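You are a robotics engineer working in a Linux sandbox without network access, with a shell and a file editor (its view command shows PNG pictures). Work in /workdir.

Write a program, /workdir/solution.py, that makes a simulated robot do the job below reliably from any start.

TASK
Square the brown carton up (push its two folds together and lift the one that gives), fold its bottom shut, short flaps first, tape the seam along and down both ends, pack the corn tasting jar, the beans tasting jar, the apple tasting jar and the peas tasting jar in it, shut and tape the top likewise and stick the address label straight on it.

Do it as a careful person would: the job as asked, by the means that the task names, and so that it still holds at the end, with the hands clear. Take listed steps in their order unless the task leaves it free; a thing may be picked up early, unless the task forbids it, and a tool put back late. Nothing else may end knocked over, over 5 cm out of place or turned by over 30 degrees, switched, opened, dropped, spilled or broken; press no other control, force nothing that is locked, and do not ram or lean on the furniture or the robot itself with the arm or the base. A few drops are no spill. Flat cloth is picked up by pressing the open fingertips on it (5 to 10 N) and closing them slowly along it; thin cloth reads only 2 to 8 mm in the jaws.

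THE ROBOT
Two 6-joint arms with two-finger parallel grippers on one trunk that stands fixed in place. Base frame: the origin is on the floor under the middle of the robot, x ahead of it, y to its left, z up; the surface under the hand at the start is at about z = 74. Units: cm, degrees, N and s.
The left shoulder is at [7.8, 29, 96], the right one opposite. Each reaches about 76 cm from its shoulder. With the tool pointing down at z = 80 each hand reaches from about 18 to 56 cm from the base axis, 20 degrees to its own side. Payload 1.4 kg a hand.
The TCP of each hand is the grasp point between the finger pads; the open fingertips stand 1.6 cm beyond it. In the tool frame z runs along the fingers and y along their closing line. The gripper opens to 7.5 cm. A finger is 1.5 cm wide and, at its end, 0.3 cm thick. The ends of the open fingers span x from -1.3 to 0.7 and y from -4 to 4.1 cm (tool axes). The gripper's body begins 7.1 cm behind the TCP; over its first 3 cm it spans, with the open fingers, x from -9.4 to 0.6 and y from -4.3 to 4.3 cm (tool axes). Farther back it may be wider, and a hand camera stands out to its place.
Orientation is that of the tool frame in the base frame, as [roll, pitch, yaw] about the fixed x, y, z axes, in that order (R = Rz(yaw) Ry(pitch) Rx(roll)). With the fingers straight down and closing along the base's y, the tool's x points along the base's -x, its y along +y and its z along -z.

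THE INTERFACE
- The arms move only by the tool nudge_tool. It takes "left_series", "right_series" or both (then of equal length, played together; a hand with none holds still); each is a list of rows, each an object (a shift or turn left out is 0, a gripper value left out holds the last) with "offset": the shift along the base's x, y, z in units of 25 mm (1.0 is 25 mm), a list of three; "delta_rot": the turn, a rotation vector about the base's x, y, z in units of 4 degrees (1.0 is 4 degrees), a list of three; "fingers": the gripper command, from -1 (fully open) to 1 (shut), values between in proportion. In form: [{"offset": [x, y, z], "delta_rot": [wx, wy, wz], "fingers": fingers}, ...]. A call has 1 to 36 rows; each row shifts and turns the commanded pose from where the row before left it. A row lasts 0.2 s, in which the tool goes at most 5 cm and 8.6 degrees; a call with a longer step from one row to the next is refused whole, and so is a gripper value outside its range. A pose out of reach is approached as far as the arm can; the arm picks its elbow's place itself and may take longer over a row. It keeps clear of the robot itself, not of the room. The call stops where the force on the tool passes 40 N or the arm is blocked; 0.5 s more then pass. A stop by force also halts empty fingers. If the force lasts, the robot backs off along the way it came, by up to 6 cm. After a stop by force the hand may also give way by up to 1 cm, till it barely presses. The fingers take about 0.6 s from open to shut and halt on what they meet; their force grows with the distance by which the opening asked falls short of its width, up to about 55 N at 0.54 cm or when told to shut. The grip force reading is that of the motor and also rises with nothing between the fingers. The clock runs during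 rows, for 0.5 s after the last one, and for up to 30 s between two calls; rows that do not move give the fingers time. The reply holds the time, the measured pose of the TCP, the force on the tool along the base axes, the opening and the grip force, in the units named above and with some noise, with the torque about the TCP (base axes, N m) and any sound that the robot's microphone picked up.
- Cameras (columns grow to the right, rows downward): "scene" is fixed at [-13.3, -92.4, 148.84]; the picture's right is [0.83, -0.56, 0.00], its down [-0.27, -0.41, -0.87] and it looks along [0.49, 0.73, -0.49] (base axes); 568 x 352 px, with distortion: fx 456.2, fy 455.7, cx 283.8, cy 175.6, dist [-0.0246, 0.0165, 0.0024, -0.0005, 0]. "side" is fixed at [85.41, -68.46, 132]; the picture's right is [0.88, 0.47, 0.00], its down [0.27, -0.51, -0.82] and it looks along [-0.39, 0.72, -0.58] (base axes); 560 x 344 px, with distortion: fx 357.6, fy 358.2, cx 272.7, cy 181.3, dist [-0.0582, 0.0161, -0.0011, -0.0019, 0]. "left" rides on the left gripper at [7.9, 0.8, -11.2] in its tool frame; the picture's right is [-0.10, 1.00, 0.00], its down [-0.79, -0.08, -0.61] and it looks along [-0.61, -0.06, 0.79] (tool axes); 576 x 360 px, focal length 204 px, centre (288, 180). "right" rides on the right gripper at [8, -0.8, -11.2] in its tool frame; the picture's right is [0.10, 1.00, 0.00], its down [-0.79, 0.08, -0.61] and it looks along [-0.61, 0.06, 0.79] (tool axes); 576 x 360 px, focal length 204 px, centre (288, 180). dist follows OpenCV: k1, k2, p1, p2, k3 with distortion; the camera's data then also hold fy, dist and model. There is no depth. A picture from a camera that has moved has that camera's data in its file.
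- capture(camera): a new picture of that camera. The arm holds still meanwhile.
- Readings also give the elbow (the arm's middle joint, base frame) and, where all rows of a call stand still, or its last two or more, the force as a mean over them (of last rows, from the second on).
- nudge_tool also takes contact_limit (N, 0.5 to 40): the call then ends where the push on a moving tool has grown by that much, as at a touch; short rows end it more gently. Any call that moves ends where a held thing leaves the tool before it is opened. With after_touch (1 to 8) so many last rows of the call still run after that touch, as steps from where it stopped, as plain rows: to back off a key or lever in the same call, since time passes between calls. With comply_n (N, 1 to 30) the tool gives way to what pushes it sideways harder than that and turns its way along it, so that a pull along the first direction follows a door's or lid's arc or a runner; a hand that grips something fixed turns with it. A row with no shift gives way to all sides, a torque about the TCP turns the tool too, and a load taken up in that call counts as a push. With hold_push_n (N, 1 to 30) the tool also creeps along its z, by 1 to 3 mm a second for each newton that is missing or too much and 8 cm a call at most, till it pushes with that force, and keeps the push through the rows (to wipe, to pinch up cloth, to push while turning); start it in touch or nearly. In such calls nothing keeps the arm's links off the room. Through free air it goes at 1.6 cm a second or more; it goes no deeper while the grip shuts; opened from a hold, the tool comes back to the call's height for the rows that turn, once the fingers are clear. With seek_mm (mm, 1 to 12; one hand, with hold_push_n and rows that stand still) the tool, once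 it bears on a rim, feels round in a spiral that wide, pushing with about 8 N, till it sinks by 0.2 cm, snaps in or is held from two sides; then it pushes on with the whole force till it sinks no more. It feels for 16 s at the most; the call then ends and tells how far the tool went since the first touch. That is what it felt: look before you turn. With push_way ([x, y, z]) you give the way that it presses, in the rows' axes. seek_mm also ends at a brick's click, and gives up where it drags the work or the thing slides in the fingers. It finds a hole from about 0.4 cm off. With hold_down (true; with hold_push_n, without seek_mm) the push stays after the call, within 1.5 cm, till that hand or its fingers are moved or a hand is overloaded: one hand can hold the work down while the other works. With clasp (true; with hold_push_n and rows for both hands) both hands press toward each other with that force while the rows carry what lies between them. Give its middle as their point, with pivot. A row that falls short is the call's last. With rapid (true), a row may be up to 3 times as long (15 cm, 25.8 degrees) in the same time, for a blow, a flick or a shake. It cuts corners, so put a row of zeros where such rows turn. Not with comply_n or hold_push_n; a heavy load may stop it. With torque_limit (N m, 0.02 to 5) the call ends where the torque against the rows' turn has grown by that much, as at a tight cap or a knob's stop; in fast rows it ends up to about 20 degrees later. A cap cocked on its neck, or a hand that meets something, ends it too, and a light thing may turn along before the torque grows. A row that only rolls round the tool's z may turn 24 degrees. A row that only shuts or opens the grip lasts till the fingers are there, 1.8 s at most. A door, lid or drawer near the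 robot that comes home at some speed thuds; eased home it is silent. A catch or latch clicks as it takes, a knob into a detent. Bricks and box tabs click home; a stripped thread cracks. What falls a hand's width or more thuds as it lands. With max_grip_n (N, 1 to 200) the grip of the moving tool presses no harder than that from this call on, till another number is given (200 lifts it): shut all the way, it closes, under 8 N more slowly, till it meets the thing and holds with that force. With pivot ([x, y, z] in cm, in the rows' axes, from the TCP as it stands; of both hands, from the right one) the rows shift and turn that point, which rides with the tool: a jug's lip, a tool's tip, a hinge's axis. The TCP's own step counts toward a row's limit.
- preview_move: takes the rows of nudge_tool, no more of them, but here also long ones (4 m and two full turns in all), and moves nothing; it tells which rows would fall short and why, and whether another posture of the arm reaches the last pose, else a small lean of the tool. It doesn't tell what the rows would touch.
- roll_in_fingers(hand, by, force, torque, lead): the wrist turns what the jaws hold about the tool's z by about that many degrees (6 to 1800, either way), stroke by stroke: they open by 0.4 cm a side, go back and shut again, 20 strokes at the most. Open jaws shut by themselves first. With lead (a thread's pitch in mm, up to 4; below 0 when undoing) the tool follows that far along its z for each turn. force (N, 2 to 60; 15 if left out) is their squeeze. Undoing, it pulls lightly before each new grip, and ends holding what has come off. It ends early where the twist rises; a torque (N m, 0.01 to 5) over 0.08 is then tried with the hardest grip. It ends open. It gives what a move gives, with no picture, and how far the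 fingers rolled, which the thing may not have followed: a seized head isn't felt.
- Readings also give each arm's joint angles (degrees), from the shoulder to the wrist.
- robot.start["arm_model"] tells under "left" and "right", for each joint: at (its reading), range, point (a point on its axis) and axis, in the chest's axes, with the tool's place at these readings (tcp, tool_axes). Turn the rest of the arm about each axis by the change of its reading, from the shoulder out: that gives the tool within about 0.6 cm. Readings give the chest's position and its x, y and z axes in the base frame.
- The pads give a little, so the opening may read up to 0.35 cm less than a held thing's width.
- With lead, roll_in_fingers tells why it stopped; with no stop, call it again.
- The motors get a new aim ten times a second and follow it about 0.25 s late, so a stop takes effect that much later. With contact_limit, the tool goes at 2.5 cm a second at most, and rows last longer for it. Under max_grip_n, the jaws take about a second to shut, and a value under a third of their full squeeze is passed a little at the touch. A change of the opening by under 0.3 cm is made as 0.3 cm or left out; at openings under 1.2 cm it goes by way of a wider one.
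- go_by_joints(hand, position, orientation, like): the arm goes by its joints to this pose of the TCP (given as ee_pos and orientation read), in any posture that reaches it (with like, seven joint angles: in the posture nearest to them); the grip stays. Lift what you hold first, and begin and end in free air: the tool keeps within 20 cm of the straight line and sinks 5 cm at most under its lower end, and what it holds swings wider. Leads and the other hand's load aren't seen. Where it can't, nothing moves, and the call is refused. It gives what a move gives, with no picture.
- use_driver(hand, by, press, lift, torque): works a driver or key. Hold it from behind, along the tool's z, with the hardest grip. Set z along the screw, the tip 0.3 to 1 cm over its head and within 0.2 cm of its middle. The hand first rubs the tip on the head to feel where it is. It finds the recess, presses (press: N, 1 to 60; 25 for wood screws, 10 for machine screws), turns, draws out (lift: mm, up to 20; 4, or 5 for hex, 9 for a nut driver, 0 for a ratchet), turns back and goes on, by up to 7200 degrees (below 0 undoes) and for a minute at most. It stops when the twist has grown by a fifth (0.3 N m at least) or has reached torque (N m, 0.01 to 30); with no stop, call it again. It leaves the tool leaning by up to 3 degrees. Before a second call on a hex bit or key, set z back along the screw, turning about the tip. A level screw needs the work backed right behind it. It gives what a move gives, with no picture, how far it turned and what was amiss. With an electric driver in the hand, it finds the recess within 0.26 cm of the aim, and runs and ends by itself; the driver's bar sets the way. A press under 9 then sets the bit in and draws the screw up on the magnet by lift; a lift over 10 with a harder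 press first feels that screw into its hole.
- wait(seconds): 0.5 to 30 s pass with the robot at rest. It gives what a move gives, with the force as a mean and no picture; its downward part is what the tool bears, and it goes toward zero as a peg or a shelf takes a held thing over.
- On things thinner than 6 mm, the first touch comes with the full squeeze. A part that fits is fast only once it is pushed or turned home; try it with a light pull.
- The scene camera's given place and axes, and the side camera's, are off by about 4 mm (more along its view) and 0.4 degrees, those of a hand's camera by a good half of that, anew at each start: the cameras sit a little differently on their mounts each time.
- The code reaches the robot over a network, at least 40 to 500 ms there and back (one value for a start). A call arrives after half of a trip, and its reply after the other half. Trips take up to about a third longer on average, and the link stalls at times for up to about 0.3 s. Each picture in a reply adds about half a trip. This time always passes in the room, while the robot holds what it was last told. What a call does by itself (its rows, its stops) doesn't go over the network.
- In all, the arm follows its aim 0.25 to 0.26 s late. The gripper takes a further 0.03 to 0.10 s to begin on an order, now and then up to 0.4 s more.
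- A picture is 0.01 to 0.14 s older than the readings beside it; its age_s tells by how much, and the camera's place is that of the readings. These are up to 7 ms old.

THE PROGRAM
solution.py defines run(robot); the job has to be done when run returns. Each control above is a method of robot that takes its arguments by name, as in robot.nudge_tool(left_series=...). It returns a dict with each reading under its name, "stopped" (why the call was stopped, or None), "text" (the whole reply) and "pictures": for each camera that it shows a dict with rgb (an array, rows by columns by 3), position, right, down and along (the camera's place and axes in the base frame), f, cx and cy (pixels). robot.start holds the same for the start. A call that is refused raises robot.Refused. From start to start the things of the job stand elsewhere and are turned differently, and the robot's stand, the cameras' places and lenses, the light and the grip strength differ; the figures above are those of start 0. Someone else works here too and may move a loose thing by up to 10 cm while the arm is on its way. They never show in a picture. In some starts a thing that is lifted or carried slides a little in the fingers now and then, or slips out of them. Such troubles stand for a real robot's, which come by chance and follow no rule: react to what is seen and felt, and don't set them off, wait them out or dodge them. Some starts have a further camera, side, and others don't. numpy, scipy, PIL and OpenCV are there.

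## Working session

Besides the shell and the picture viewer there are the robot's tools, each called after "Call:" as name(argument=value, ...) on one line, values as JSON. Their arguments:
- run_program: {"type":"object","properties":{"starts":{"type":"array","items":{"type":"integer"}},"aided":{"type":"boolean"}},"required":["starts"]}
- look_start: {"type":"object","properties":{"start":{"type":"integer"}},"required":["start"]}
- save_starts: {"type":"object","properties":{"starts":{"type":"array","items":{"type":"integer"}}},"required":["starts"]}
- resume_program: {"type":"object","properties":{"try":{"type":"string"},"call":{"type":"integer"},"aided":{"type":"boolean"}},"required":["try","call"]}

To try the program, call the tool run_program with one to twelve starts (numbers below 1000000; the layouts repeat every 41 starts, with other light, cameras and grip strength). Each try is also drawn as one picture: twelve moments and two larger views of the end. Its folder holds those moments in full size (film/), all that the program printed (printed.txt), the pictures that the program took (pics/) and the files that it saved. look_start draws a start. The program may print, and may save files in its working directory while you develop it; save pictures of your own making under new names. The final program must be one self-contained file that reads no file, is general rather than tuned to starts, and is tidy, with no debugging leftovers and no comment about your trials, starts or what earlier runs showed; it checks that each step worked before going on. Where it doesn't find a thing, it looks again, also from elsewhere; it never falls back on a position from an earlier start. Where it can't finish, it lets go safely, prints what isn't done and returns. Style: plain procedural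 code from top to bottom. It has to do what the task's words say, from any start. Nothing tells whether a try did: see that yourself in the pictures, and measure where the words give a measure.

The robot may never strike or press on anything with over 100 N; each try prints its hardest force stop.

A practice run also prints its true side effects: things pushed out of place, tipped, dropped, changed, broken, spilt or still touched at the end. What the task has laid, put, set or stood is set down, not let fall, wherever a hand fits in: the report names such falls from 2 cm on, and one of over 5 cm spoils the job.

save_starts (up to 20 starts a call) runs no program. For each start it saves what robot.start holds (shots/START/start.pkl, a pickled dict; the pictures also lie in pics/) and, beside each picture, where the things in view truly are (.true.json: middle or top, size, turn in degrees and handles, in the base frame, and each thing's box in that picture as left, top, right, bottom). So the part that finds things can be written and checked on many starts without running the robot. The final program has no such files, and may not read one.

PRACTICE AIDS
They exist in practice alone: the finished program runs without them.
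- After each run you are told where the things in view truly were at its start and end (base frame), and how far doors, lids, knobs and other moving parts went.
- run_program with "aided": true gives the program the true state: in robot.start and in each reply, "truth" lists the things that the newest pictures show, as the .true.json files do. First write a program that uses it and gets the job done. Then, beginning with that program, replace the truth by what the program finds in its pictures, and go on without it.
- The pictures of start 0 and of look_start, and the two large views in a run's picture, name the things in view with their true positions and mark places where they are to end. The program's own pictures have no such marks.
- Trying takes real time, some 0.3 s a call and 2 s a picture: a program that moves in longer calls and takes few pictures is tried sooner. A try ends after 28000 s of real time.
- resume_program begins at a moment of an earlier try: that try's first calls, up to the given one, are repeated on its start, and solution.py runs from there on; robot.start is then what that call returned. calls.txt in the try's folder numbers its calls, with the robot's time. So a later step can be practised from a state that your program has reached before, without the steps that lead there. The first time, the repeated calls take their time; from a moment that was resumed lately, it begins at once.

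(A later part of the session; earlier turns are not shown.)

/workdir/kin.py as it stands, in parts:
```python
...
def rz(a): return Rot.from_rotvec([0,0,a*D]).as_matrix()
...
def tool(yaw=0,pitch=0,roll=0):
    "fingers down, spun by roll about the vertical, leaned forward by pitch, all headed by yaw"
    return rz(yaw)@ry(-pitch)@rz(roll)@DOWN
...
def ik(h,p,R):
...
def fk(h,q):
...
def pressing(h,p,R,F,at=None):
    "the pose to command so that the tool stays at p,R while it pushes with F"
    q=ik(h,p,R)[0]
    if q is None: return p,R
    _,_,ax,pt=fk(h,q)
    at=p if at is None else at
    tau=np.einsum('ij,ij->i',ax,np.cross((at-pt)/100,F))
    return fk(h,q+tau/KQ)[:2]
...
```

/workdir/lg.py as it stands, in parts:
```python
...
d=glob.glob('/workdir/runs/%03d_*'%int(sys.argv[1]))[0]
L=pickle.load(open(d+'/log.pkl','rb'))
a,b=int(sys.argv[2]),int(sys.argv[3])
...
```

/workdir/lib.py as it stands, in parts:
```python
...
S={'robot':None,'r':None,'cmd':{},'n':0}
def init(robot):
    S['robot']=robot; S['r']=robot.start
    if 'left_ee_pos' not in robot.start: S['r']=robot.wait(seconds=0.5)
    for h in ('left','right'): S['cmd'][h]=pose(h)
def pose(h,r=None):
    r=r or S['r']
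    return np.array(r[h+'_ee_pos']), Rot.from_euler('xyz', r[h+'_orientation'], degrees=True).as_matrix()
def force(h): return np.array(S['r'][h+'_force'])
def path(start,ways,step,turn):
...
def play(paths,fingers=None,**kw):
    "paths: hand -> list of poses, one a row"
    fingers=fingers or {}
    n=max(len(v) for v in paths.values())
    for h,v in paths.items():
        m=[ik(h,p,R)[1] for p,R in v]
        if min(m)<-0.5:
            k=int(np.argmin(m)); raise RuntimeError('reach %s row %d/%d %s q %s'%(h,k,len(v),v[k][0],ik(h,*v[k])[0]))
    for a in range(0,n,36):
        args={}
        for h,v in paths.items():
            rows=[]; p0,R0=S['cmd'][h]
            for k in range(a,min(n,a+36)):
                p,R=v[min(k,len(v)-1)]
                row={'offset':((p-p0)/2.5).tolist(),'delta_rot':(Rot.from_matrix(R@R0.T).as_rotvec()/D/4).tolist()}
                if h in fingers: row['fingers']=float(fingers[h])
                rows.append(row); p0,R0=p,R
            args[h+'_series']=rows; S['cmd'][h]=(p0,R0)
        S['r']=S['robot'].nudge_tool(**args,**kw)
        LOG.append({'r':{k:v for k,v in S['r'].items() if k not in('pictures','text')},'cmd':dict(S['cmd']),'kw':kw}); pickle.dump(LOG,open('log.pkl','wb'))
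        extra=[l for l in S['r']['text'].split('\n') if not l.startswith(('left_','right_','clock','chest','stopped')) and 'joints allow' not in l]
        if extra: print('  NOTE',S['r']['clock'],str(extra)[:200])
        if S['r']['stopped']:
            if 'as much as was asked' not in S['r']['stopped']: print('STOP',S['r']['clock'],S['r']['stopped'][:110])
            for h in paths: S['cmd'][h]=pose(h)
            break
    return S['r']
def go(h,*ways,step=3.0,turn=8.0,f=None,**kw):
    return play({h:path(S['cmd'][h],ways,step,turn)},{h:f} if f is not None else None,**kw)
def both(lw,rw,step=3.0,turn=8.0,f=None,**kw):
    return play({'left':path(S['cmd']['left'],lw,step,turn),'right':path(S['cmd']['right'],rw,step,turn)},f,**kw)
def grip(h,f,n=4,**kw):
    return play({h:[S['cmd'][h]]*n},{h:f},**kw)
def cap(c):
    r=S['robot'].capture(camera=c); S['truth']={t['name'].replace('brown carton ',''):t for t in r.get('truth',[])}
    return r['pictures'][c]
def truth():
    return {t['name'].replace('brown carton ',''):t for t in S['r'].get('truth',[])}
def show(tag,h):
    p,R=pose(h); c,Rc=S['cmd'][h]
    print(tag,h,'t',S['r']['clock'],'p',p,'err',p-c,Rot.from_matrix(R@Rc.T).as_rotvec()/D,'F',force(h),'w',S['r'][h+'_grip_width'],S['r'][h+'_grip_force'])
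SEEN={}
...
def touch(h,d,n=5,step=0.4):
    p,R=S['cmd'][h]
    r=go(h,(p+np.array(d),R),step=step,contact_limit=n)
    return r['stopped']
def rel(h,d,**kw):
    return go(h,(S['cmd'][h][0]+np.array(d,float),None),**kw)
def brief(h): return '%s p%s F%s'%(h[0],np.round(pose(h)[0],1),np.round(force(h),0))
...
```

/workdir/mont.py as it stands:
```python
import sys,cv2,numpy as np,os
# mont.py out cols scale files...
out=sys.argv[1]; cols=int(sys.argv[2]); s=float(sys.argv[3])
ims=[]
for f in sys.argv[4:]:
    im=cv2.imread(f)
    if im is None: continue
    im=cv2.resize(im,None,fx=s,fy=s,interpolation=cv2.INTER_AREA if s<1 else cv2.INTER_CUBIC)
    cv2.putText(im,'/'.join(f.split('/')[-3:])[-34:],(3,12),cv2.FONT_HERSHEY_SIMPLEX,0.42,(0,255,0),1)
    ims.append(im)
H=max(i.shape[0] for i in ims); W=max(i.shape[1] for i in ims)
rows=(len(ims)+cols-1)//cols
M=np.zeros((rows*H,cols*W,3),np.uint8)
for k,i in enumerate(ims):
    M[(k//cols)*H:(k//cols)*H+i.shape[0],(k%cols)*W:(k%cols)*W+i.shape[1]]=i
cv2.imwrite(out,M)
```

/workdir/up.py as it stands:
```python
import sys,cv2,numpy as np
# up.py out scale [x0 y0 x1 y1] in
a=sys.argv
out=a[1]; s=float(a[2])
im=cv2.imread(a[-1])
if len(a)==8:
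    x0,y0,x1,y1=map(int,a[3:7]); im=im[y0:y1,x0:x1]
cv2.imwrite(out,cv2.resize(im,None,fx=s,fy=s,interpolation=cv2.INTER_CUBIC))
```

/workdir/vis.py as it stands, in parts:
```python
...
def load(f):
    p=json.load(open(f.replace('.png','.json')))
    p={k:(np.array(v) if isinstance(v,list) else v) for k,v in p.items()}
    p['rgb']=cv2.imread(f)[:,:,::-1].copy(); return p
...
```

View /workdir/tmp/a.png

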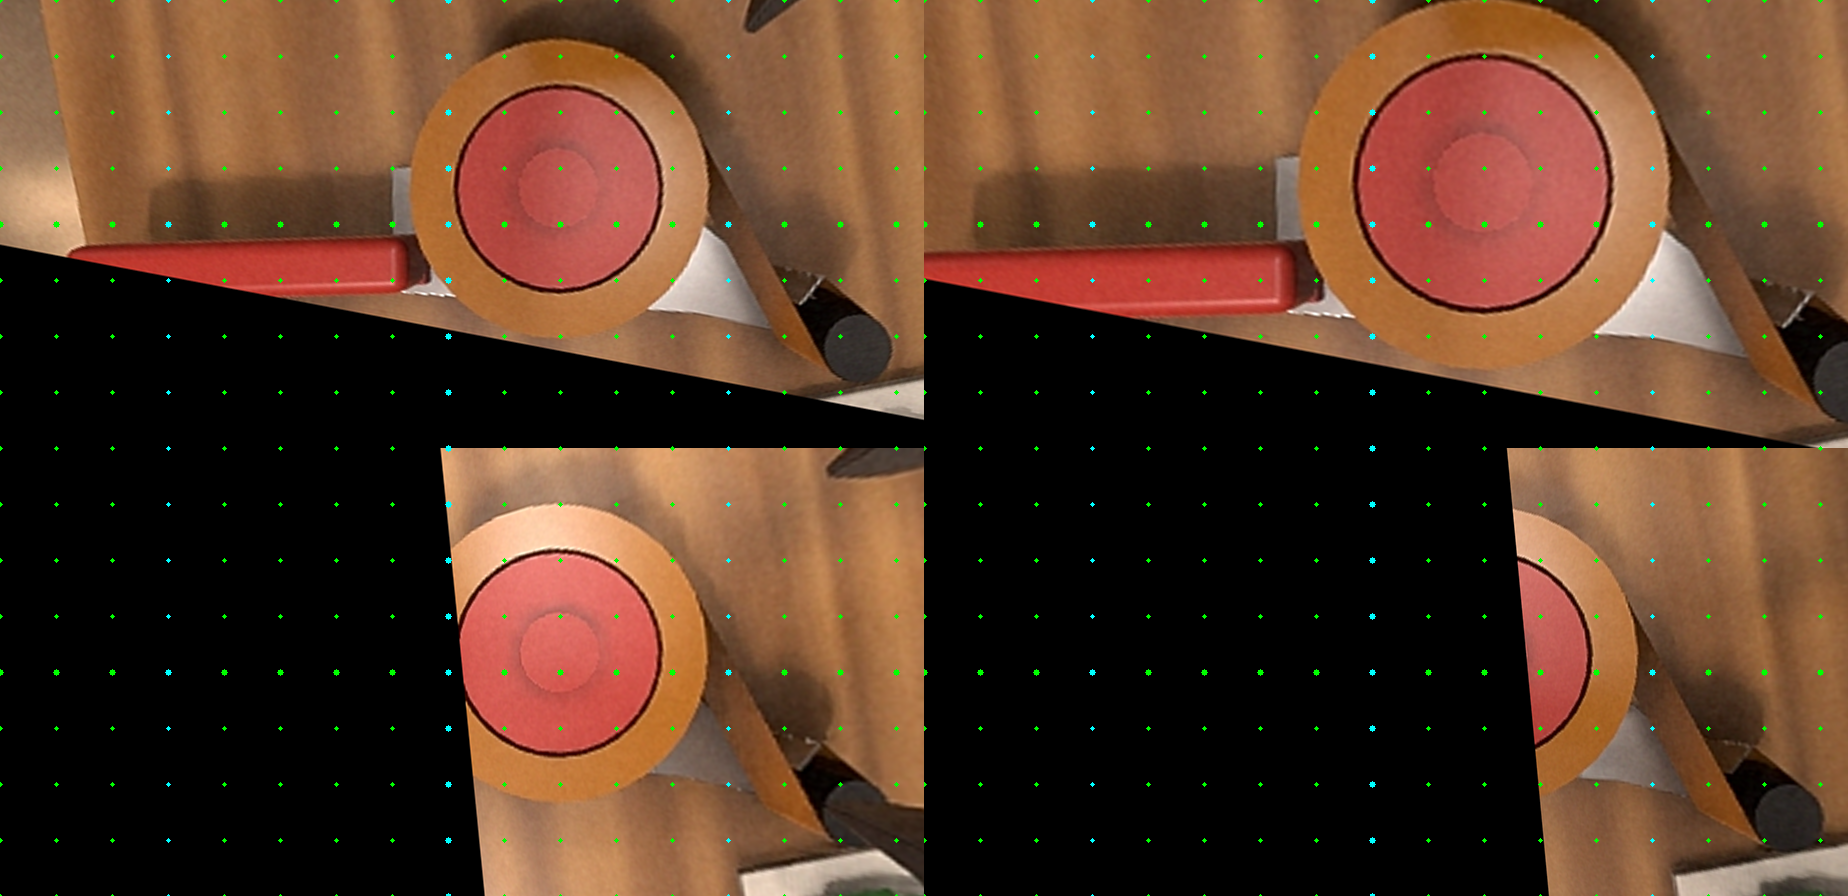

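```bash
cd /workdir; cat > k2.py <<'E'
from kin import *
Z=np.array([0,0,1.])
def gunpose(roller,phi,lam,beta,u=-6,w=-0.8):
    t=np.array([np.cos(phi*D),np.sin(phi*D),0])
    g1=-(Z*np.cos(lam*D)+t*np.sin(lam*D)); g2=-(t*np.cos(lam*D)-Z*np.sin(lam*D)); g3=np.cross(g1,g2)
    z=-g3*np.sin(beta*D)+g1*np.cos(beta*D); y=g2
    return roller-(14.2-u)*g1+3.2*g2+w*g3,np.c_[np.cross(y,z),y,z]
def rng(a):
    return '%3d..%3d'%(a[0],a[-1]) if a else '   --   '
if __name__=='__main__':
  for top in (83.7,90.5):
    for beta in (60,75,90):
        print('top',top,'beta',beta)
        for phi in range(120,241,15):
            t=np.array([np.cos(phi*D),np.sin(phi*D),0]); s=''
            for c in [(36,-8),(44,-12),(50,-18)]:
                c3=np.array([*c,top])
                f=lambda u,dz,lam: ik('right',*gunpose(c3+t*u+Z*dz,phi,lam,beta))[1]>2
                a=[l for l in range(-30,91,5) if f(-10.9,-4,l) and f(-10,1.2,l)]
                b=[l for l in range(-30,91,5) if f(10.9,-4,l) and f(10,1.2,l)]
                s+=' | %s %s'%(rng(a),rng(b))
            print('  phi',phi,s)
E
python3 k2.py
```

```text
top 83.7 beta 60
  phi 120  |    --       --    |    --     85.. 90 |  70.. 70  80.. 85
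  phi 135  |    --       --    |    --     80.. 80 |  65.. 65    --   
  phi 150  |    --       --    |  60.. 65    --    |  50.. 65    --   
  phi 165  |  55.. 60    --    |  25.. 65    --    |   5.. 70 -25.. 40
  phi 180  | -10.. 65 -30..-15 |   5.. 70 -20.. 40 |  20.. 80   0.. 55
  phi 195  |   5.. 70 -15.. 90 |  20.. 80   5.. 90 |  35.. 85  40.. 90
  phi 210  |  20.. 80  70.. 90 |  40.. 80    --    |    --       --   
  phi 225  |    --       --    |    --       --    |    --       --   
  phi 240  |    --       --    |    --       --    |    --       --   
top 83.7 beta 75
  phi 120  |    --     80.. 85 |    --     75.. 80 |    --     70.. 70
  phi 135  |    --       --    |    --       --    |    --       --   
  phi 150  |    --       --    |    --       --    |  55.. 65    --   
  phi 165  |    --       --    |  50.. 65    --    |   0.. 70    --   
  phi 180  | -20.. 60    --    |   0.. 75 -30.. 40 |  20.. 85   0.. 75
  phi 195  |   5.. 75 -15.. 90 |  35.. 70  70.. 90 |    --       --   
  phi 210  |    --     75.. 90 |    --       --    |    --       --   
  phi 225  |    --       --    |    --       --    |    --       --   
  phi 240  |    --       --    |    --       --    |    --       --   
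top 83.7 beta 90
  phi 120  |    --       --    |    --       --    |    --       --   
  phi 135  |    --       --    |    --       --    |    --       --   
  phi 150  |    --       --    |    --       --    |    --       --   
  phi 165  |    --       --    |    --       --    |  65.. 65    --   
  phi 180  |    --       --    |    --       --    |    --     90.. 90
  phi 195  |    --     70.. 90 |    --     90.. 90 |    --       --   
  phi 210  |    --     85.. 90 |    --       --    |    --       --   
  phi 225  |    --       --    |    --       --    |    --       --   
  phi 240  |    --       --    |    --       --    |    --       --   
top 90.5 beta 60
  phi 120  |  80.. 80    --    |  75.. 80  85.. 90 |  70.. 80  80.. 90
  phi 135  |  75.. 75    --    |  70.. 75  80.. 85 |  65.. 75  75.. 80
  phi 150  |  65.. 70  85.. 85 |  60.. 75  75.. 75 |  50.. 75    --   
  phi 165  |  55.. 65    --    |  25.. 75    --    |  15.. 80 -15.. 55
  phi 180  |   0.. 75 -30..-15 |  15.. 80 -10.. 55 |  25.. 85  10.. 65
  phi 195  |  15.. 80   5.. 60 |  30.. 85  30.. 55 |  45.. 85    --   
  phi 210  |  30.. 80    --    |  55.. 75    --    |    --       --   
  phi 225  |    --       --    |    --       --    |    --       --   
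  phi 240  |    --       --    |    --       --    |    --       --   
top 90.5 beta 75
  phi 120  |  70.. 70  80.. 90 |  70.. 70  75.. 90 |  65.. 75  70.. 85
  phi 135  |    --     75.. 80 |  65.. 70  70.. 75 |  65.. 75  70.. 70
  phi 150  |  65.. 65  70.. 70 |  60.. 70    --    |  55.. 75    --   
  phi 165  |  60.. 70    --    |  50.. 75    --    |   5.. 80  50.. 50
  phi 180  | -15.. 70    --    |  10.. 80 -20.. 50 |  30.. 85  15.. 75
  phi 195  |  15.. 80  10.. 90 |  45.. 70    --    |    --       --   
  phi 210  |    --       --    |    --       --    |    --       --   
  phi 225  |    --       --    |    --       --    |    --       --   
  phi 240  |    --       --    |    --       --    |    --       --   
top 90.5 beta 90
  phi 120  |    --     65.. 90 |    --     65.. 80 |  65.. 65  65.. 70
  phi 135  |    --       --    |    --       --    |  65.. 70    --   
  phi 150  |    --       --    |  65.. 65    --    |  65.. 75    --   
  phi 165  |    --       --    |  65.. 70    --    |  65.. 85    --   
  phi 180  |  65.. 65    --    |    --       --    |    --       --   
  phi 195  |    --     90.. 90 |    --       --    |    --       --   
  phi 210  |    --       --    |    --       --    |    --       --   
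  phi 225  |    --       --    |    --       --    |    --       --   
  phi 240  |    --       --    |    --       --    |    --       --   
```

```bash
cd /workdir; cat > solution.py <<'E'
import sys; sys.path.insert(0,'/workdir')
from lib import *
from k2 import gunpose
def run(robot):
    init(robot)
    cap('scene'); T=S['truth']; print(T['inside'],T['brown carton'])
    c=np.array([40.4,-43.9,76.9]); A=rz(-4)
    h=c+A@[-6,-1.85,-0.8]; R=tool(-4,30)
    both([(pose('left')[0]+5*Z,None),([36,0,84],tool(-90,20))],[(pose('right')[0]+5*Z,None),(h-R[:,2]*10,R)],f={'left':1,'right':-0.3})
    go('right',(h,None),step=1.5); grip('right',1,6); show('grip','right')
    rel('right',Z*14,step=1.5); show('lift','right')
    cap('right'); print(S['truth'].get('red tape gun'))
    rel('left',[0,0,-6]); touch('left',[0,0,-4],4); rel('left',[0,0,-0.8]); print(brief('left'))
    P=np.array([44,-17,75.1+1.2]); phi=190; lam=30
    G=lambda p,l=lam:gunpose(p,phi,l,60)
    t=rz(phi)[:,0]
    go('right',([32,-36,96],None),G(P+6*Z),turn=6)
    S['r']=robot.wait(seconds=1); show('over','right'); cap('side'); cap('left'); print(S['truth'].get('red tape gun'))
    touch('right',[0,0,-8],4); show('touch','right'); cap('left'); print(S['truth'].get('red tape gun'))
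    rel('right',[0,0,-1]);  show('press','right')
    for k in range(5):
        rel('right',t*3,step=0.6); print(brief('right'),S['r']['right_wrist_torque'],brief('left'))
    cap('left'); cap('side'); print(S['truth'].get('red tape gun'))
    for k in range(3):
        rel('right',Z*2,step=0.6); print(brief('right'),S['r']['right_wrist_torque'],brief('left'))
    cap('left'); cap('side'); cap('scene'); print(list(S['truth']))
E
```

```text
(no output)
```

Call:
resume_program(try="005_start13", call=5, aided=true)

```text
start 13: the program crashed; ended at 9 s after 1 calls; force stops 0; side effects: none; picture: runs/020_start13/film.png
truly, at the start (base frame, cm): brown carton middle [32.4, 1.0, 74.2], turned -92.0 degrees; corn tasting jar middle [22.3, 36.4, 77.9], turned -96.0 degrees; brown carton inside top [28.4, 1.1, 81.1], turned -92.0 degrees; beans tasting jar middle [21.3, 27.4, 77.9], turned -96.0 degrees; apple tasting jar middle [30.9, 35.4, 77.9], turned -96.0 degrees; peas tasting jar middle [29.9, 26.5, 77.9], turned -96.0 degrees; address label middle [45.7, 21.6, 81.5], turned -101.0 degrees; brown carton left bottom flap middle [24.9, 4.0, 74.8], turned to 0.0 degrees (shut 90.0, open 0.0); brown carton left wall middle [32.5, 3.7, 74.8], turned to 2.0 degrees (shut 90.0, open 0.0); brown carton front bottom flap middle [24.4, 1.3, 74.2], turned to 0.0 degrees (shut 90.0, open 0.0); brown carton left top flap middle [40.1, 3.4, 74.8], turned to 0.0 degrees (shut 90.0, open 0.0); brown carton back bottom flap middle [23.9, -12.2, 75.0], turned to 0.0 degrees (shut 90.0, open 0.0); brown carton back wall middle [31.9, -12.5, 75.0], turned to 178.0 degrees (shut 90.0, open 0.0); brown carton front top flap middle [40.4, 0.7, 74.2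], turned to 0.0 degrees (shut 90.0, open 0.0); tasting jar board middle [26.1, 31.4, 74.4], turned -96.0 degrees; brown carton back top flap middle [39.9, -12.8, 75.0], turned to 0.0 degrees (shut 90.0, open 0.0)
truly, at the end (base frame, cm): brown carton middle [35.0, -6.2, 74.2], turned -92.0 degrees; corn tasting jar middle [22.3, 36.4, 77.9], turned -96.0 degrees; brown carton inside top [31.0, -6.1, 81.1], turned -92.0 degrees; beans tasting jar middle [21.3, 27.4, 77.9], turned -96.0 degrees; apple tasting jar middle [30.9, 35.4, 77.9], turned -96.0 degrees; peas tasting jar middle [29.9, 26.5, 77.9], turned -96.0 degrees; address label middle [45.7, 21.6, 81.5], turned -101.0 degrees; brown carton back wall middle [34.4, -19.7, 75.0], turned to 178.0 degrees (shut 90.0, open 0.0); brown carton back top flap middle [42.4, -20.0, 75.0], turned to 0.0 degrees (shut 90.0, open 0.0); brown carton back bottom flap middle [26.4, -19.4, 75.0], turned to 0.0 degrees (shut 90.0, open 0.0); brown carton left wall middle [35.1, -3.5, 74.8], turned to 2.0 degrees (shut 90.0, open 0.0); brown carton front top flap middle [43.0, -6.6, 74.2], turned to 0.0 degrees (shut 90.0, open 0.0); brown carton front bottom flap middle [27.0, -5.9, 74.2], turned to 0.0 degrees (shut 90.0, open 0.0); brown carton left top flap middle [42.7, -3.8, 74.8], turned to 0.0 degrees (shut 90.0, open 0.0); brown carton left bottom flap middle [27.5, -3.1, 74.8], turned to 0.0 degrees (shut 90.0, open 0.0); tasting jar board middle [26.1, 31.4, 74.4], turned -96.0 degrees
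truly, parts that move: brown carton left bottom flap turns from 90 (shut) to 0 (open) degrees: 0 at the start, 0 to 0 on the way, 0 at the end; brown carton left wall turns from 90 (shut) to 0 (open) degrees: 2 at the start, 2 to 2 on the way, 2 at the end; brown carton front bottom flap turns from 90 (shut) to 0 (open) degrees: 0 at the start, 0 to 0 on the way, 0 at the end; brown carton left top flap turns from 90 (shut) to 0 (open) degrees: 0 at the start, 0 to 0 on the way, 0 at the end; brown carton back bottom flap turns from 90 (shut) to 0 (open) degrees: 0 at the start, 0 to 0 on the way, 0 at the end; brown carton back wall turns from 90 (shut) to 0 (open) degrees: 178 at the start, 178 to 178 on the way, 178 at the end; brown carton front top flap turns from 90 (shut) to 0 (open) degrees: 0 at the start, 0 to 0 on the way, 0 at the end; brown carton back top flap turns from 90 (shut) to 0 (open) degrees: 0 at the start, 0 to 0 on the way, 0 at the end
{'name': 'brown carton inside', 'top': [31.0, -6.1, 81.1], 'size': [17.8, 12.3], 'yaw': -92.0} {'name': 'brown carton', 'centre': [35.0, -6.2, 74.2], 'size': [19.0, 9.1, 0.4], 'yaw': -92.0, 'tilt': 0, 'foot_top_z': [74.0, 74.3]}
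Traceback (most recent call last):
  File "solution.py", line 9, in run
    both([(pose('left')[0]+5*Z,None),([36,0,84],tool(-90,20))],[(pose('right')[0]+5*Z,None),(h-R[:,2]*10,R)],f={'left':1,'right':-0.3})
    ~~~~^^^^^^^^^^^^^^^^^^^^^^^^^^^^^^^^^^^^^^^^^^^^^^^^^^^^^^^^^^^^^^^^^^^^^^^^^^^^^^^^^^^^^^^^^^^^^^^^^^^^^^^^^^^^^^^^^^^^^^^^^^^^^^^
  File "/workdir/lib.py", line 53, in both
    return play({'left':path(S['cmd']['left'],lw,step,turn),'right':path(S['cmd']['right'],rw,step,turn)},f,**kw)
  File "/workdir/lib.py", line 30, in play
    k=int(np.argmin(m)); raise RuntimeError('reach %s row %d/%d %s q %s'%(h,k,len(v),v[k][0],ik(h,*v[k])[0]))
                         ^^^^^^^^^^^^^^^^^^^^^^^^^^^^^^^^^^^^^^^^^^^^^^^^^^^^^^^^^^^^^^^^^^^^^^^^^^^^^^^^^^^^
RuntimeError: reach left row 1/17 [ 28.03  36.96 104.92] q [-14.87   2.2   86.47  91.39  89.81 -14.87]
```

```bash
cd /workdir; python3 - <<'E'
s=open('lib.py').read()
s=s.replace("def go(h,*ways","""def jpath(h,start,ways,step=4.0,turn=8.0):
    out=[]; q0=ik(h,*start)[0]; p0,R0=start
    for p,R in ways:
        p=p0 if p is None else np.asarray(p,float); R=R0 if R is None else R
        q,m=ik(h,p,R)
        if m<0: raise RuntimeError('jreach %s %s %s'%(h,p,q))
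        P=[fk(h,q0+(q-q0)*t)[:2] for t in np.linspace(0,1,21)]
        d=max(max(np.linalg.norm(a[0]-b[0])/step,Rot.from_matrix(a[1]@b[1].T).magnitude()/D/turn) for a,b in zip(P,P[1:]))*20
        n=max(1,int(np.ceil(d)))
        out+=[fk(h,q0+(q-q0)*k/n)[:2] for k in range(1,n+1)]
        q0,p0,R0=q,p,R
    return out
def jgo(f=None,step=4.0,turn=8.0,**ways):
    return play({h:jpath(h,S['cmd'][h],w,step,turn) for h,w in ways.items()},f)
def go(h,*ways""")
s=s.replace("""    return r['pictures'][c]""","""    SEEN.update(S['truth']); pickle.dump(SEEN,open('truth.pkl','wb'))
    return r['pictures'][c]""")
open('lib.py','w').write(s)
E
cat > dry.py <<'E'
# dry.py RUN CALL : run solution.py on a kinematic mock from that moment
import sys,os,glob,pickle,runpy,numpy as np
from scipy.spatial.transform import Rotation as Rot
run=glob.glob('/workdir/runs/%s_*'%sys.argv[1])[0]; call=int(sys.argv[2])
t=0 if call==0 else float([l.split()[1] for l in open(run+'/calls.txt') if l.split()[0]==str(call)][0])
st=pickle.load(open('/workdir/shots/%d/start.pkl'%(int(run.split('start')[1])%41),'rb'))
r={k:v for k,v in st.items() if k!='pictures'}
if os.path.exists(run+'/log.pkl'):
    for e in pickle.load(open(run+'/log.pkl','rb')):
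        if e['r']['clock']<=t+0.06: r=e['r']
T=pickle.load(open(run+'/truth.pkl','rb')) if os.path.exists(run+'/truth.pkl') else {}
if not T:
    sys.path.insert(0,'/workdir'); from tr import truth; os.chdir('/workdir'); T=truth(int(run.split('start')[1])%41)
class M:
    class Refused(Exception): pass
    def __init__(s): s.r=dict(r,text='',stopped=None,truth=list(T.values())); s.start=dict(s.r); s.n=0
    def nudge_tool(s,**k):
        for h in('left','right'):
            for row in k.get(h+'_series',[]):
                o=np.array(row['offset'])*2.5; w=np.array(row['delta_rot'])*4
                assert np.linalg.norm(o)<5.01 and np.linalg.norm(w)<8.61,(o,w)
                s.r[h+'_ee_pos']=np.array(s.r[h+'_ee_pos'])+o
                s.r[h+'_orientation']=(Rot.from_rotvec(w,degrees=True)*Rot.from_euler('xyz',s.r[h+'_orientation'],degrees=True)).as_euler('xyz',degrees=True)
        return dict(s.r)
    def wait(s,**k): return dict(s.r)
    def capture(s,camera): return {'pictures':{camera:st['pictures'].get(camera)},'truth':list(T.values())}
os.chdir('/workdir/tmp')
import io,contextlib
with contextlib.redirect_stdout(io.StringIO()) if len(sys.argv)<4 else contextlib.nullcontext():
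    try: runpy.run_path('/workdir/solution.py')['run'](M()); err=None
    except Exception as e:
        import traceback; err=[f for f in traceback.extract_tb(e.__traceback__) if 'solution' in f.filename][-1].lineno,repr(e)
print('dry:',err or 'ok')
E
python3 - <<'E'
s=open('solution.py').read()
s=s.replace("both([(pose('left')[0]+5*Z,None),([36,0,84],tool(-90,20))],[(pose('right')[0]+5*Z,None),(h-R[:,2]*10,R)],f={'left':1,'right':-0.3})","jgo(left=[([30,10,95],tool(-45,10)),([36,-1,84],tool(-90,20))],right=[([32,-30,92],R),(h-R[:,2]*10,R)],f={'left':1,'right':-0.3})")
s=s.replace("go('right',([32,-36,96],None),G(P+6*Z),turn=6)","jgo(right=[([32,-36,96],None),G(P+6*Z)],turn=6)")
open('solution.py','w').write(s)
E
python3 dry.py 020 5
```

```text
dry: ok
```

Call:
resume_program(try="005_start13", call=5, aided=true)

```text
start 13: the program ran to its end; ended at 47 s after 29 calls; force stops 0; side effects: gift left is still touched; gift gun is still touched; picture: runs/021_start13/film.png
truly, at the start (base frame, cm): brown carton middle [32.4, 1.0, 74.2], turned -92.0 degrees; corn tasting jar middle [22.3, 36.4, 77.9], turned -96.0 degrees; brown carton inside top [28.4, 1.1, 81.1], turned -92.0 degrees; beans tasting jar middle [21.3, 27.4, 77.9], turned -96.0 degrees; apple tasting jar middle [30.9, 35.4, 77.9], turned -96.0 degrees; peas tasting jar middle [29.9, 26.5, 77.9], turned -96.0 degrees; address label middle [45.7, 21.6, 81.5], turned -101.0 degrees; brown carton left bottom flap middle [24.9, 4.0, 74.8], turned to 0.0 degrees (shut 90.0, open 0.0); brown carton left wall middle [32.5, 3.7, 74.8], turned to 2.0 degrees (shut 90.0, open 0.0); brown carton front bottom flap middle [24.4, 1.3, 74.2], turned to 0.0 degrees (shut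 90.0, open 0.0); brown carton left top flap middle [40.1, 3.4, 74.8], turned to 0.0 degrees (shut 90.0, open 0.0); brown carton back bottom flap middle [23.9, -12.2, 75.0], turned to 0.0 degrees (shut 90.0, open 0.0); brown carton back wall middle [31.9, -12.5, 75.0], turned to 178.0 degrees (shut 90.0, open 0.0); brown carton front top flap middle [40.4, 0.7, 74.2], turned to 0.0 degrees (shut 90.0, open 0.0); tasting jar board middle [26.1, 31.4, 74.4], turned -96.0 degrees; brown carton back top flap middle [39.9, -12.8, 75.0], turned to 0.0 degrees (shut 90.0, open 0.0)
truly, at the end (base frame, cm): brown carton middle [35.0, -6.3, 74.2], turned -93.0 degrees; corn tasting jar middle [22.3, 36.4, 77.9], turned -96.0 degrees; beans tasting jar middle [21.3, 27.4, 77.9], turned -96.0 degrees; apple tasting jar middle [30.9, 35.4, 77.9], turned -96.0 degrees; peas tasting jar middle [29.9, 26.5, 77.9], turned -96.0 degrees; address label middle [45.7, 21.6, 81.5], turned -101.0 degrees; brown carton left wall middle [35.1, -3.5, 74.8], turned to 2.0 degrees (shut 90.0, open 0.0); brown carton left top flap middle [42.7, -3.8, 74.8], turned to 0.0 degrees (shut 90.0, open 0.0); red tape gun middle [24.9, -20.4, 95.6], turned 9.0 degrees; brown carton front top flap middle [43.0, -6.6, 74.2], turned to 0.0 degrees (shut 90.0, open 0.0); brown carton left bottom flap middle [27.5, -3.2, 74.8], turned to 0.0 degrees (shut 90.0, open 0.0); brown carton front bottom flap middle [27.0, -5.9, 74.2], turned to 0.0 degrees (shut 90.0, open 0.0); brown carton back wall middle [34.4, -19.7, 75.0], turned to 178.0 degrees (shut 90.0, open 0.0); brown carton back top flap middle [42.4, -20.1, 75.0], turned to 0.5 degrees (shut 90.0, open 0.0); brown carton back bottom flap middle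 [26.4, -19.4, 75.0], turned to 0.5 degrees (shut 90.0, open 0.0); label feeder middle [49.0, 21.0, 77.7], turned -101.0 degrees
truly, parts that move: brown carton left bottom flap turns from 90 (shut) to 0 (open) degrees: 0 at the start, 0 to 0 on the way, 0 at the end; brown carton left wall turns from 90 (shut) to 0 (open) degrees: 2 at the start, 2 to 2 on the way, 2 at the end; brown carton front bottom flap turns from 90 (shut) to 0 (open) degrees: 0 at the start, 0 to 0 on the way, 0 at the end; brown carton left top flap turns from 90 (shut) to 0 (open) degrees: 0 at the start, 0 to 0 on the way, 0 at the end; brown carton back bottom flap turns from 90 (shut) to 0 (open) degrees: 0 at the start, 0 to 0.5 on the way, 0.5 at the end; brown carton back wall turns from 90 (shut) to 0 (open) degrees: 178 at the start, 178 to 178 on the way, 178 at the end; brown carton front top flap turns from 90 (shut) to 0 (open) degrees: 0 at the start, 0 to 0 on the way, 0 at the end; brown carton back top flap turns from 90 (shut) to 0 (open) degrees: 0 at the start, 0 to 0.6 on the way, 0.5 at the end
'top': [31.0, -6.1, 81.1], 'size': [17.8, 12.3], 'yaw': -92.0} {'name': 'brown carton', 'centre': [35.0, -6.2, 74.2], 'size': [19.0, 9.1, 0.4], 'yaw': -92.0, 'tilt': 0, 'foot_top_z': [74.0, 74.3]}
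grip right t 16.5 p [ 34.47 -45.43  76.05] err [ 0.18 -0.1  -0.05] [-0.55 -0.46  0.1 ] F [0.1 0.7 3. ] w 2.19 57.7
lift right t 19.1 p [ 33.33 -45.07  89.41] err [-0.96  0.26 -0.69] [ 0.18  2.39 -0.4 ] F [ 0.8 -0.9 -4.8] w 2.19 58.6
{'name': 'red tape gun', 'centre': [39.3, -43.6, 89.8], 'size': [30.7, 12.5, 5.8], 'yaw': -5.0, 'tilt': 3, 'foot_top_z': [86.0, 93.6], 'handles': [[29.8, -44.5, 90.3]]}
l p[36.  -0.9 76.5] F[-2.  1. 16.]
over right t 29.3 p [ 35.43 -17.47  99.64] err [-1.21  0.01 -1.75] [-1.21  2.33  1.21] F [-1.1  1.2 -4.3] w 2.19 58.4
{'name': 'red tape gun', 'centre': [39.8, -17.8, 95.2], 'size': [30.7, 12.5, 5.8], 'yaw': 10.0, 'tilt': 89, 'foot_top_z': [78.6, 111.7], 'handles': [[34.2, -18.8, 102.8]]}
touch right t 32.7 p [ 35.51 -17.39  95.62] err [0. 0. 0.] [0. 0. 0.] F [ 0.3 -1.   1. ] w 2.19 58.5
{'name': 'red tape gun', 'centre': [40.0, -17.7, 91.3], 'size': [30.7, 12.5, 5.8], 'yaw': 11.0, 'tilt': 90, 'foot_top_z': [74.8, 107.8], 'handles': [[34.3, -18.8, 98.8]]}
press right t 33.6 p [ 35.57 -17.34  95.34] err [0.06 0.05 0.72] [ 1.73 -1.37  0.01] F [-0.5 -0.8  4.1] w 2.19 57.8
r p[ 32.9 -17.9  95.2] F[2. 0. 2.] [-0.01, -0.39, -0.04] l p[36.1 -1.  76.7] F[0. 1. 5.]
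r p[ 30.1 -18.2  95.2] F[2. 0. 1.] [-0.01, -0.44, 0.04] l p[36.1 -1.  76.7] F[-1.  0.  5.]
r p[ 27.1 -18.8  95.1] F[ 1. -1.  3.] [-0.06, -0.41, 0.06] l p[36.1 -1.  76.7] F[-1.  0.  4.]
r p[ 24.2 -19.3  95.1] F[ 0. -1.  3.] [-0.03, -0.36, -0.01] l p[36.1 -1.  76.7] F[1. 1. 5.]
r p[ 21.3 -19.8  95.1] F[2. 0. 2.] [-0.05, -0.38, -0.01] l p[36.1 -1.  76.7] F[-1.  0.  5.]
{'name': 'red tape gun', 'centre': [26.1, -19.9, 91.1], 'size': [30.7, 12.5, 5.8], 'yaw': 13.0, 'tilt': 91, 'foot_top_z': [74.7, 107.6], 'handles': [[20.0, -21.2, 98.2]]}
r p[ 20.6 -20.   96. ] F[-0.  0. -4.] [0.03, 0.2, -0.02] l p[36.1 -1.  76.7] F[-0.  1.  6.]
r p[ 20.5 -20.1  97.9] F[-0.  1. -4.] [0.01, 0.23, -0.05] l p[36.1 -1.  76.7] F[0. 1. 5.]
r p[ 20.5 -20.1 100. ] F[ 1. -0. -4.] [0.0, 0.19, -0.01] l p[36.1 -1.  76.7] F[-1.  0.  6.]
['brown carton', 'corn tasting jar', 'beans tasting jar', 'apple tasting jar', 'peas tasting jar', 'address label', 'left wall', 'left top flap', 'red tape gun', 'front top flap', 'left bottom flap', 'front bottom flap', 'back wall', 'back top flap', 'back bottom flap', 'right wall']
```

```bash
cd /workdir; python3 mont.py tmp/a.png 3 1.1 $(ls runs/021*/pics/*.png | tail -9)
```

```text
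(no output)
```

View /workdir/tmp/a.png

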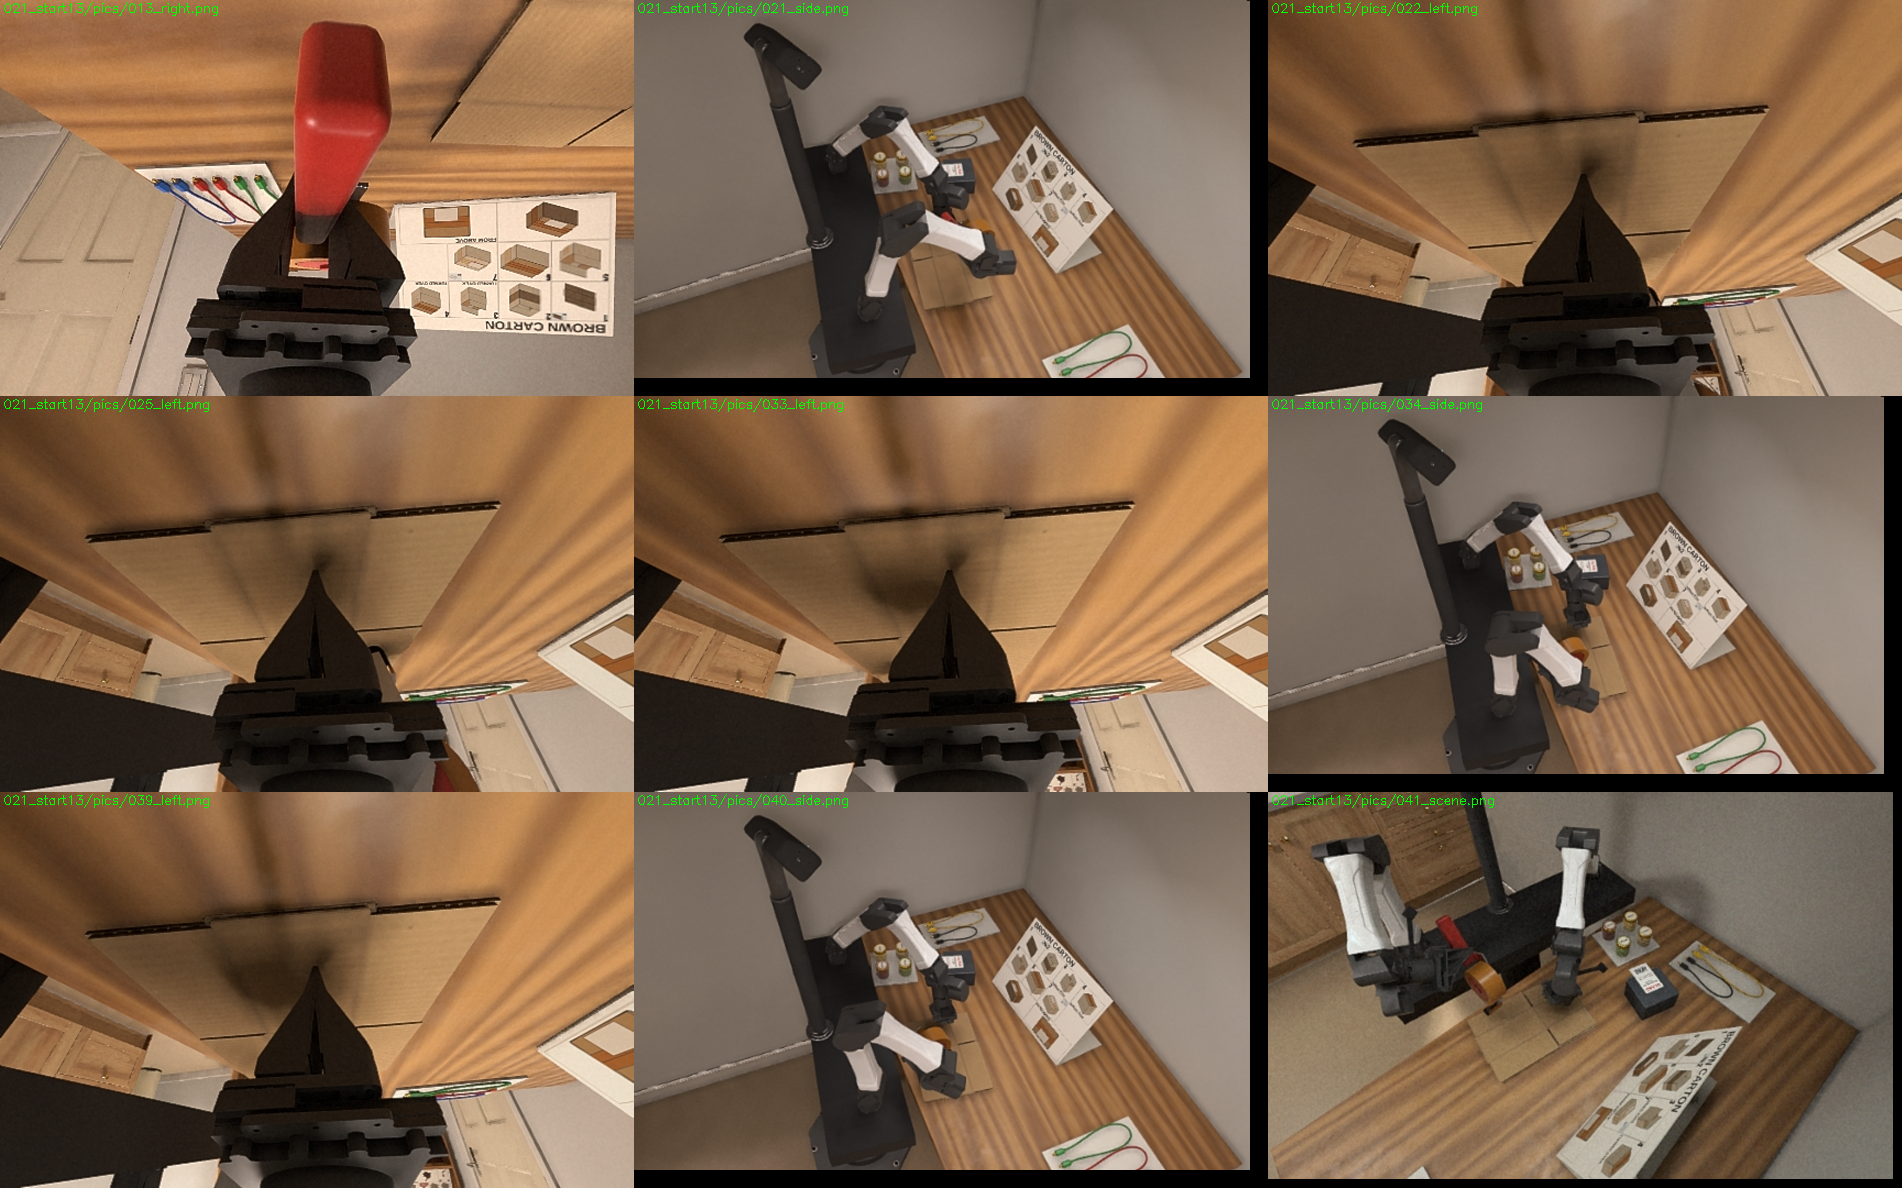

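```bash
cd /workdir; python3 up.py tmp/b.png 5 130 130 320 280 runs/021*/pics/041_scene.png; python3 - <<'E'
import cv2
im=cv2.imread('/workdir/runs/021_start13/pics/013_right.png')[170:310,350:565]
im=cv2.resize(cv2.rotate(im,cv2.ROTATE_180),None,fx=5,fy=5,interpolation=cv2.INTER_CUBIC)
b=cv2.imread('/workdir/tmp/b.png')
import numpy as np
M=np.zeros((750,b.shape[1]+im.shape[1],3),np.uint8); M[:750,:b.shape[1]]=b; M[:700,b.shape[1]:]=im
cv2.imwrite('/workdir/tmp/a.png',M)
E
cat runs/021*/calls.txt | tr '\n' ';'
```

```text
1 2.0 s nudge_tool;2 4.5 s nudge_tool;3 5.3 s nudge_tool;4 7.8 s nudge_tool;5 8.8 s nudge_tool;6 8.8 s capture;7 12.5 s nudge_tool;8 14.5 s nudge_tool;9 16.5 s nudge_tool;10 19.1 s nudge_tool;11 19.2 s capture;12 20.3 s nudge_tool;13 22.0 s nudge_tool;14 22.8 s nudge_tool;15 27.7 s nudge_tool;16 29.3 s wait;17 29.4 s capture;18 29.5 s capture;19 32.7 s nudge_tool;20 32.8 s capture;21 33.6 s nudge_tool;22 35.3 s nudge_tool;23 36.9 s nudge_tool;24 38.5 s nudge_tool;25 40.2 s nudge_tool;26 41.8 s nudge_tool;27 41.8 s capture;28 42.0 s capture;29 43.5 s nudge_tool;30 44.8 s nudge_tool;31 46.2 s nudge_tool;32 46.3 s capture;33 46.5 s capture;34 46.6 s capture;
```

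View /workdir/tmp/a.png

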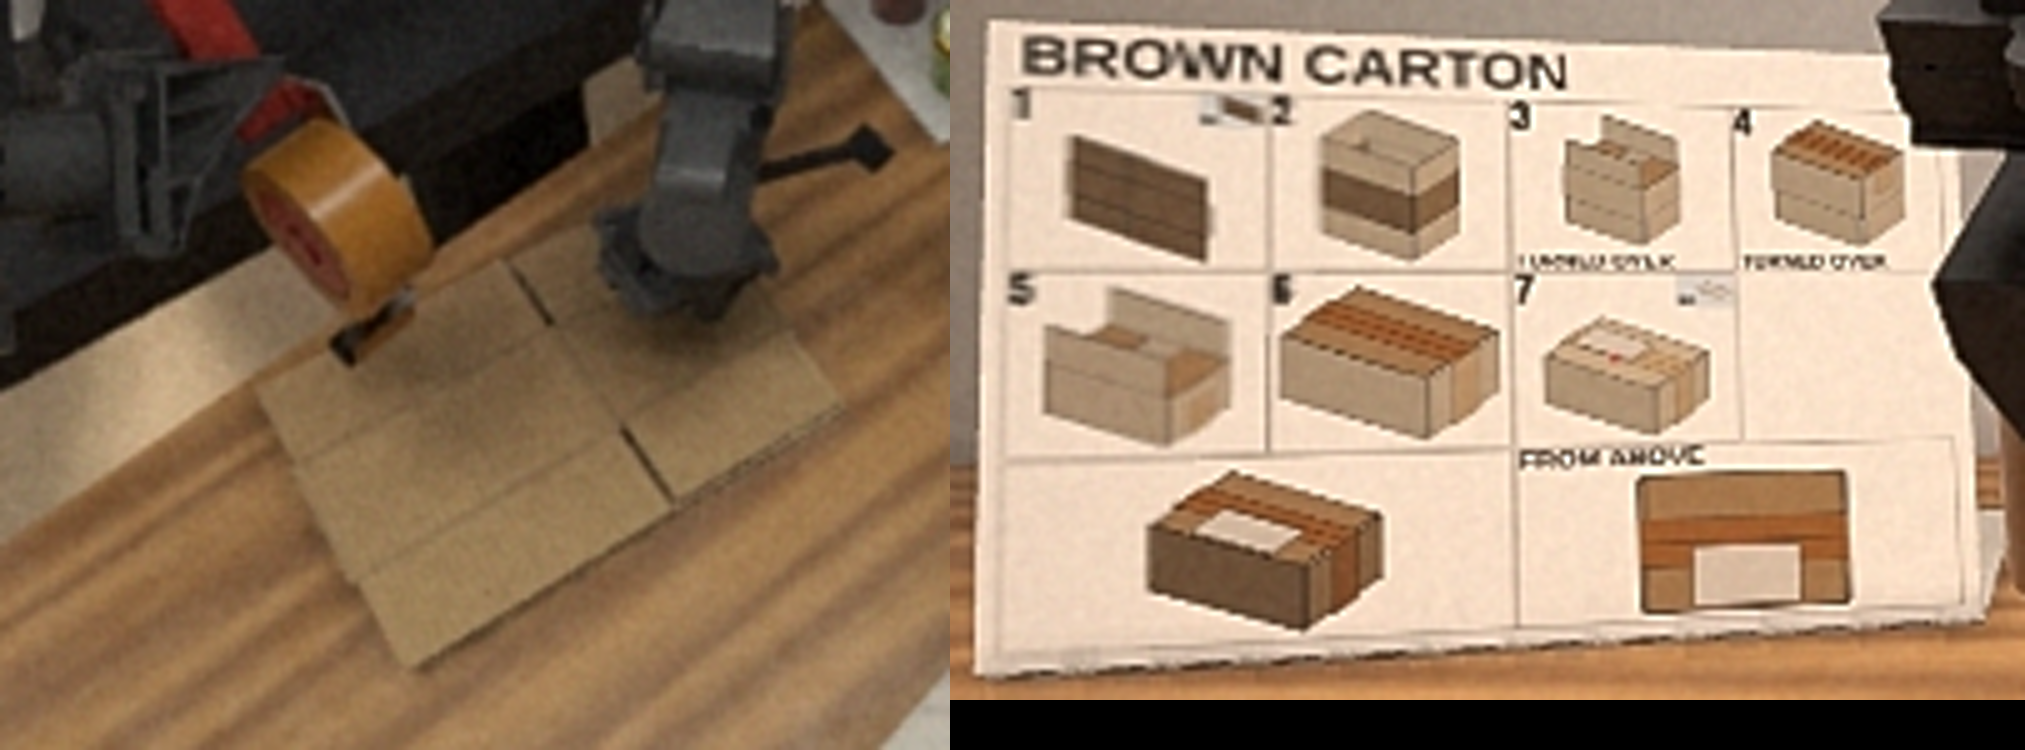

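```bash
cd /workdir; cat > solution.py <<'E'
import sys; sys.path.insert(0,'/workdir')
from lib import *
from k2 import gunpose
def run(robot):
    init(robot)
    phi=190; t=rz(phi)[:,0]
    for P,lam,F,sg in [([37,-14],30,16,1),([37,-19],0,10,1),([37,-24],60,10,1),([30,-19],20,10,-1)]:
        P=np.array([*P,76.3])
        try:
            jgo(right=[gunpose(P+5*Z,phi,lam,60)],turn=6)
            touch('right',[0,0,-8],4)
            p,R=S['cmd']['right']; at=p+(P-gunpose(P,phi,lam,60)[0])-1.2*Z
            go('right',pressing('right',p-0.04*F*Z,R,-(F-4)*Z,at),step=0.5); S['r']=robot.wait(seconds=2); print(lam,brief('right'),S['r']['right_wrist_torque'])
            for k in range(2):
                rel('right',t*3.5*sg,step=0.5); print('  ',brief('right'),S['r']['right_wrist_torque'])
            go('right',(p+7*t*sg+4*Z,R),step=0.6);  print('  up',brief('right'),S['r']['right_wrist_torque']); cap('scene')
        except RuntimeError as e: print(e)
E
python3 dry.py 021 16 v | grep -v '^  '
```

```text
30 r p[ 29.1 -14.9  89.8] F[-2.  1. -3.] [-0.08, 0.21, 0.0]
jreach right [ 40.01 -17.66 101.5 ] [-6.2  31.51 85.65 88.63 33.73 59.83]
60 r p[ 20.8 -26.   85.3] F[-2.  1. -3.] [-0.08, 0.21, 0.0]
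20 r p[ 25.8 -19.1  92.1] F[-2.  1. -3.] [-0.08, 0.21, 0.0]
dry: ok
```

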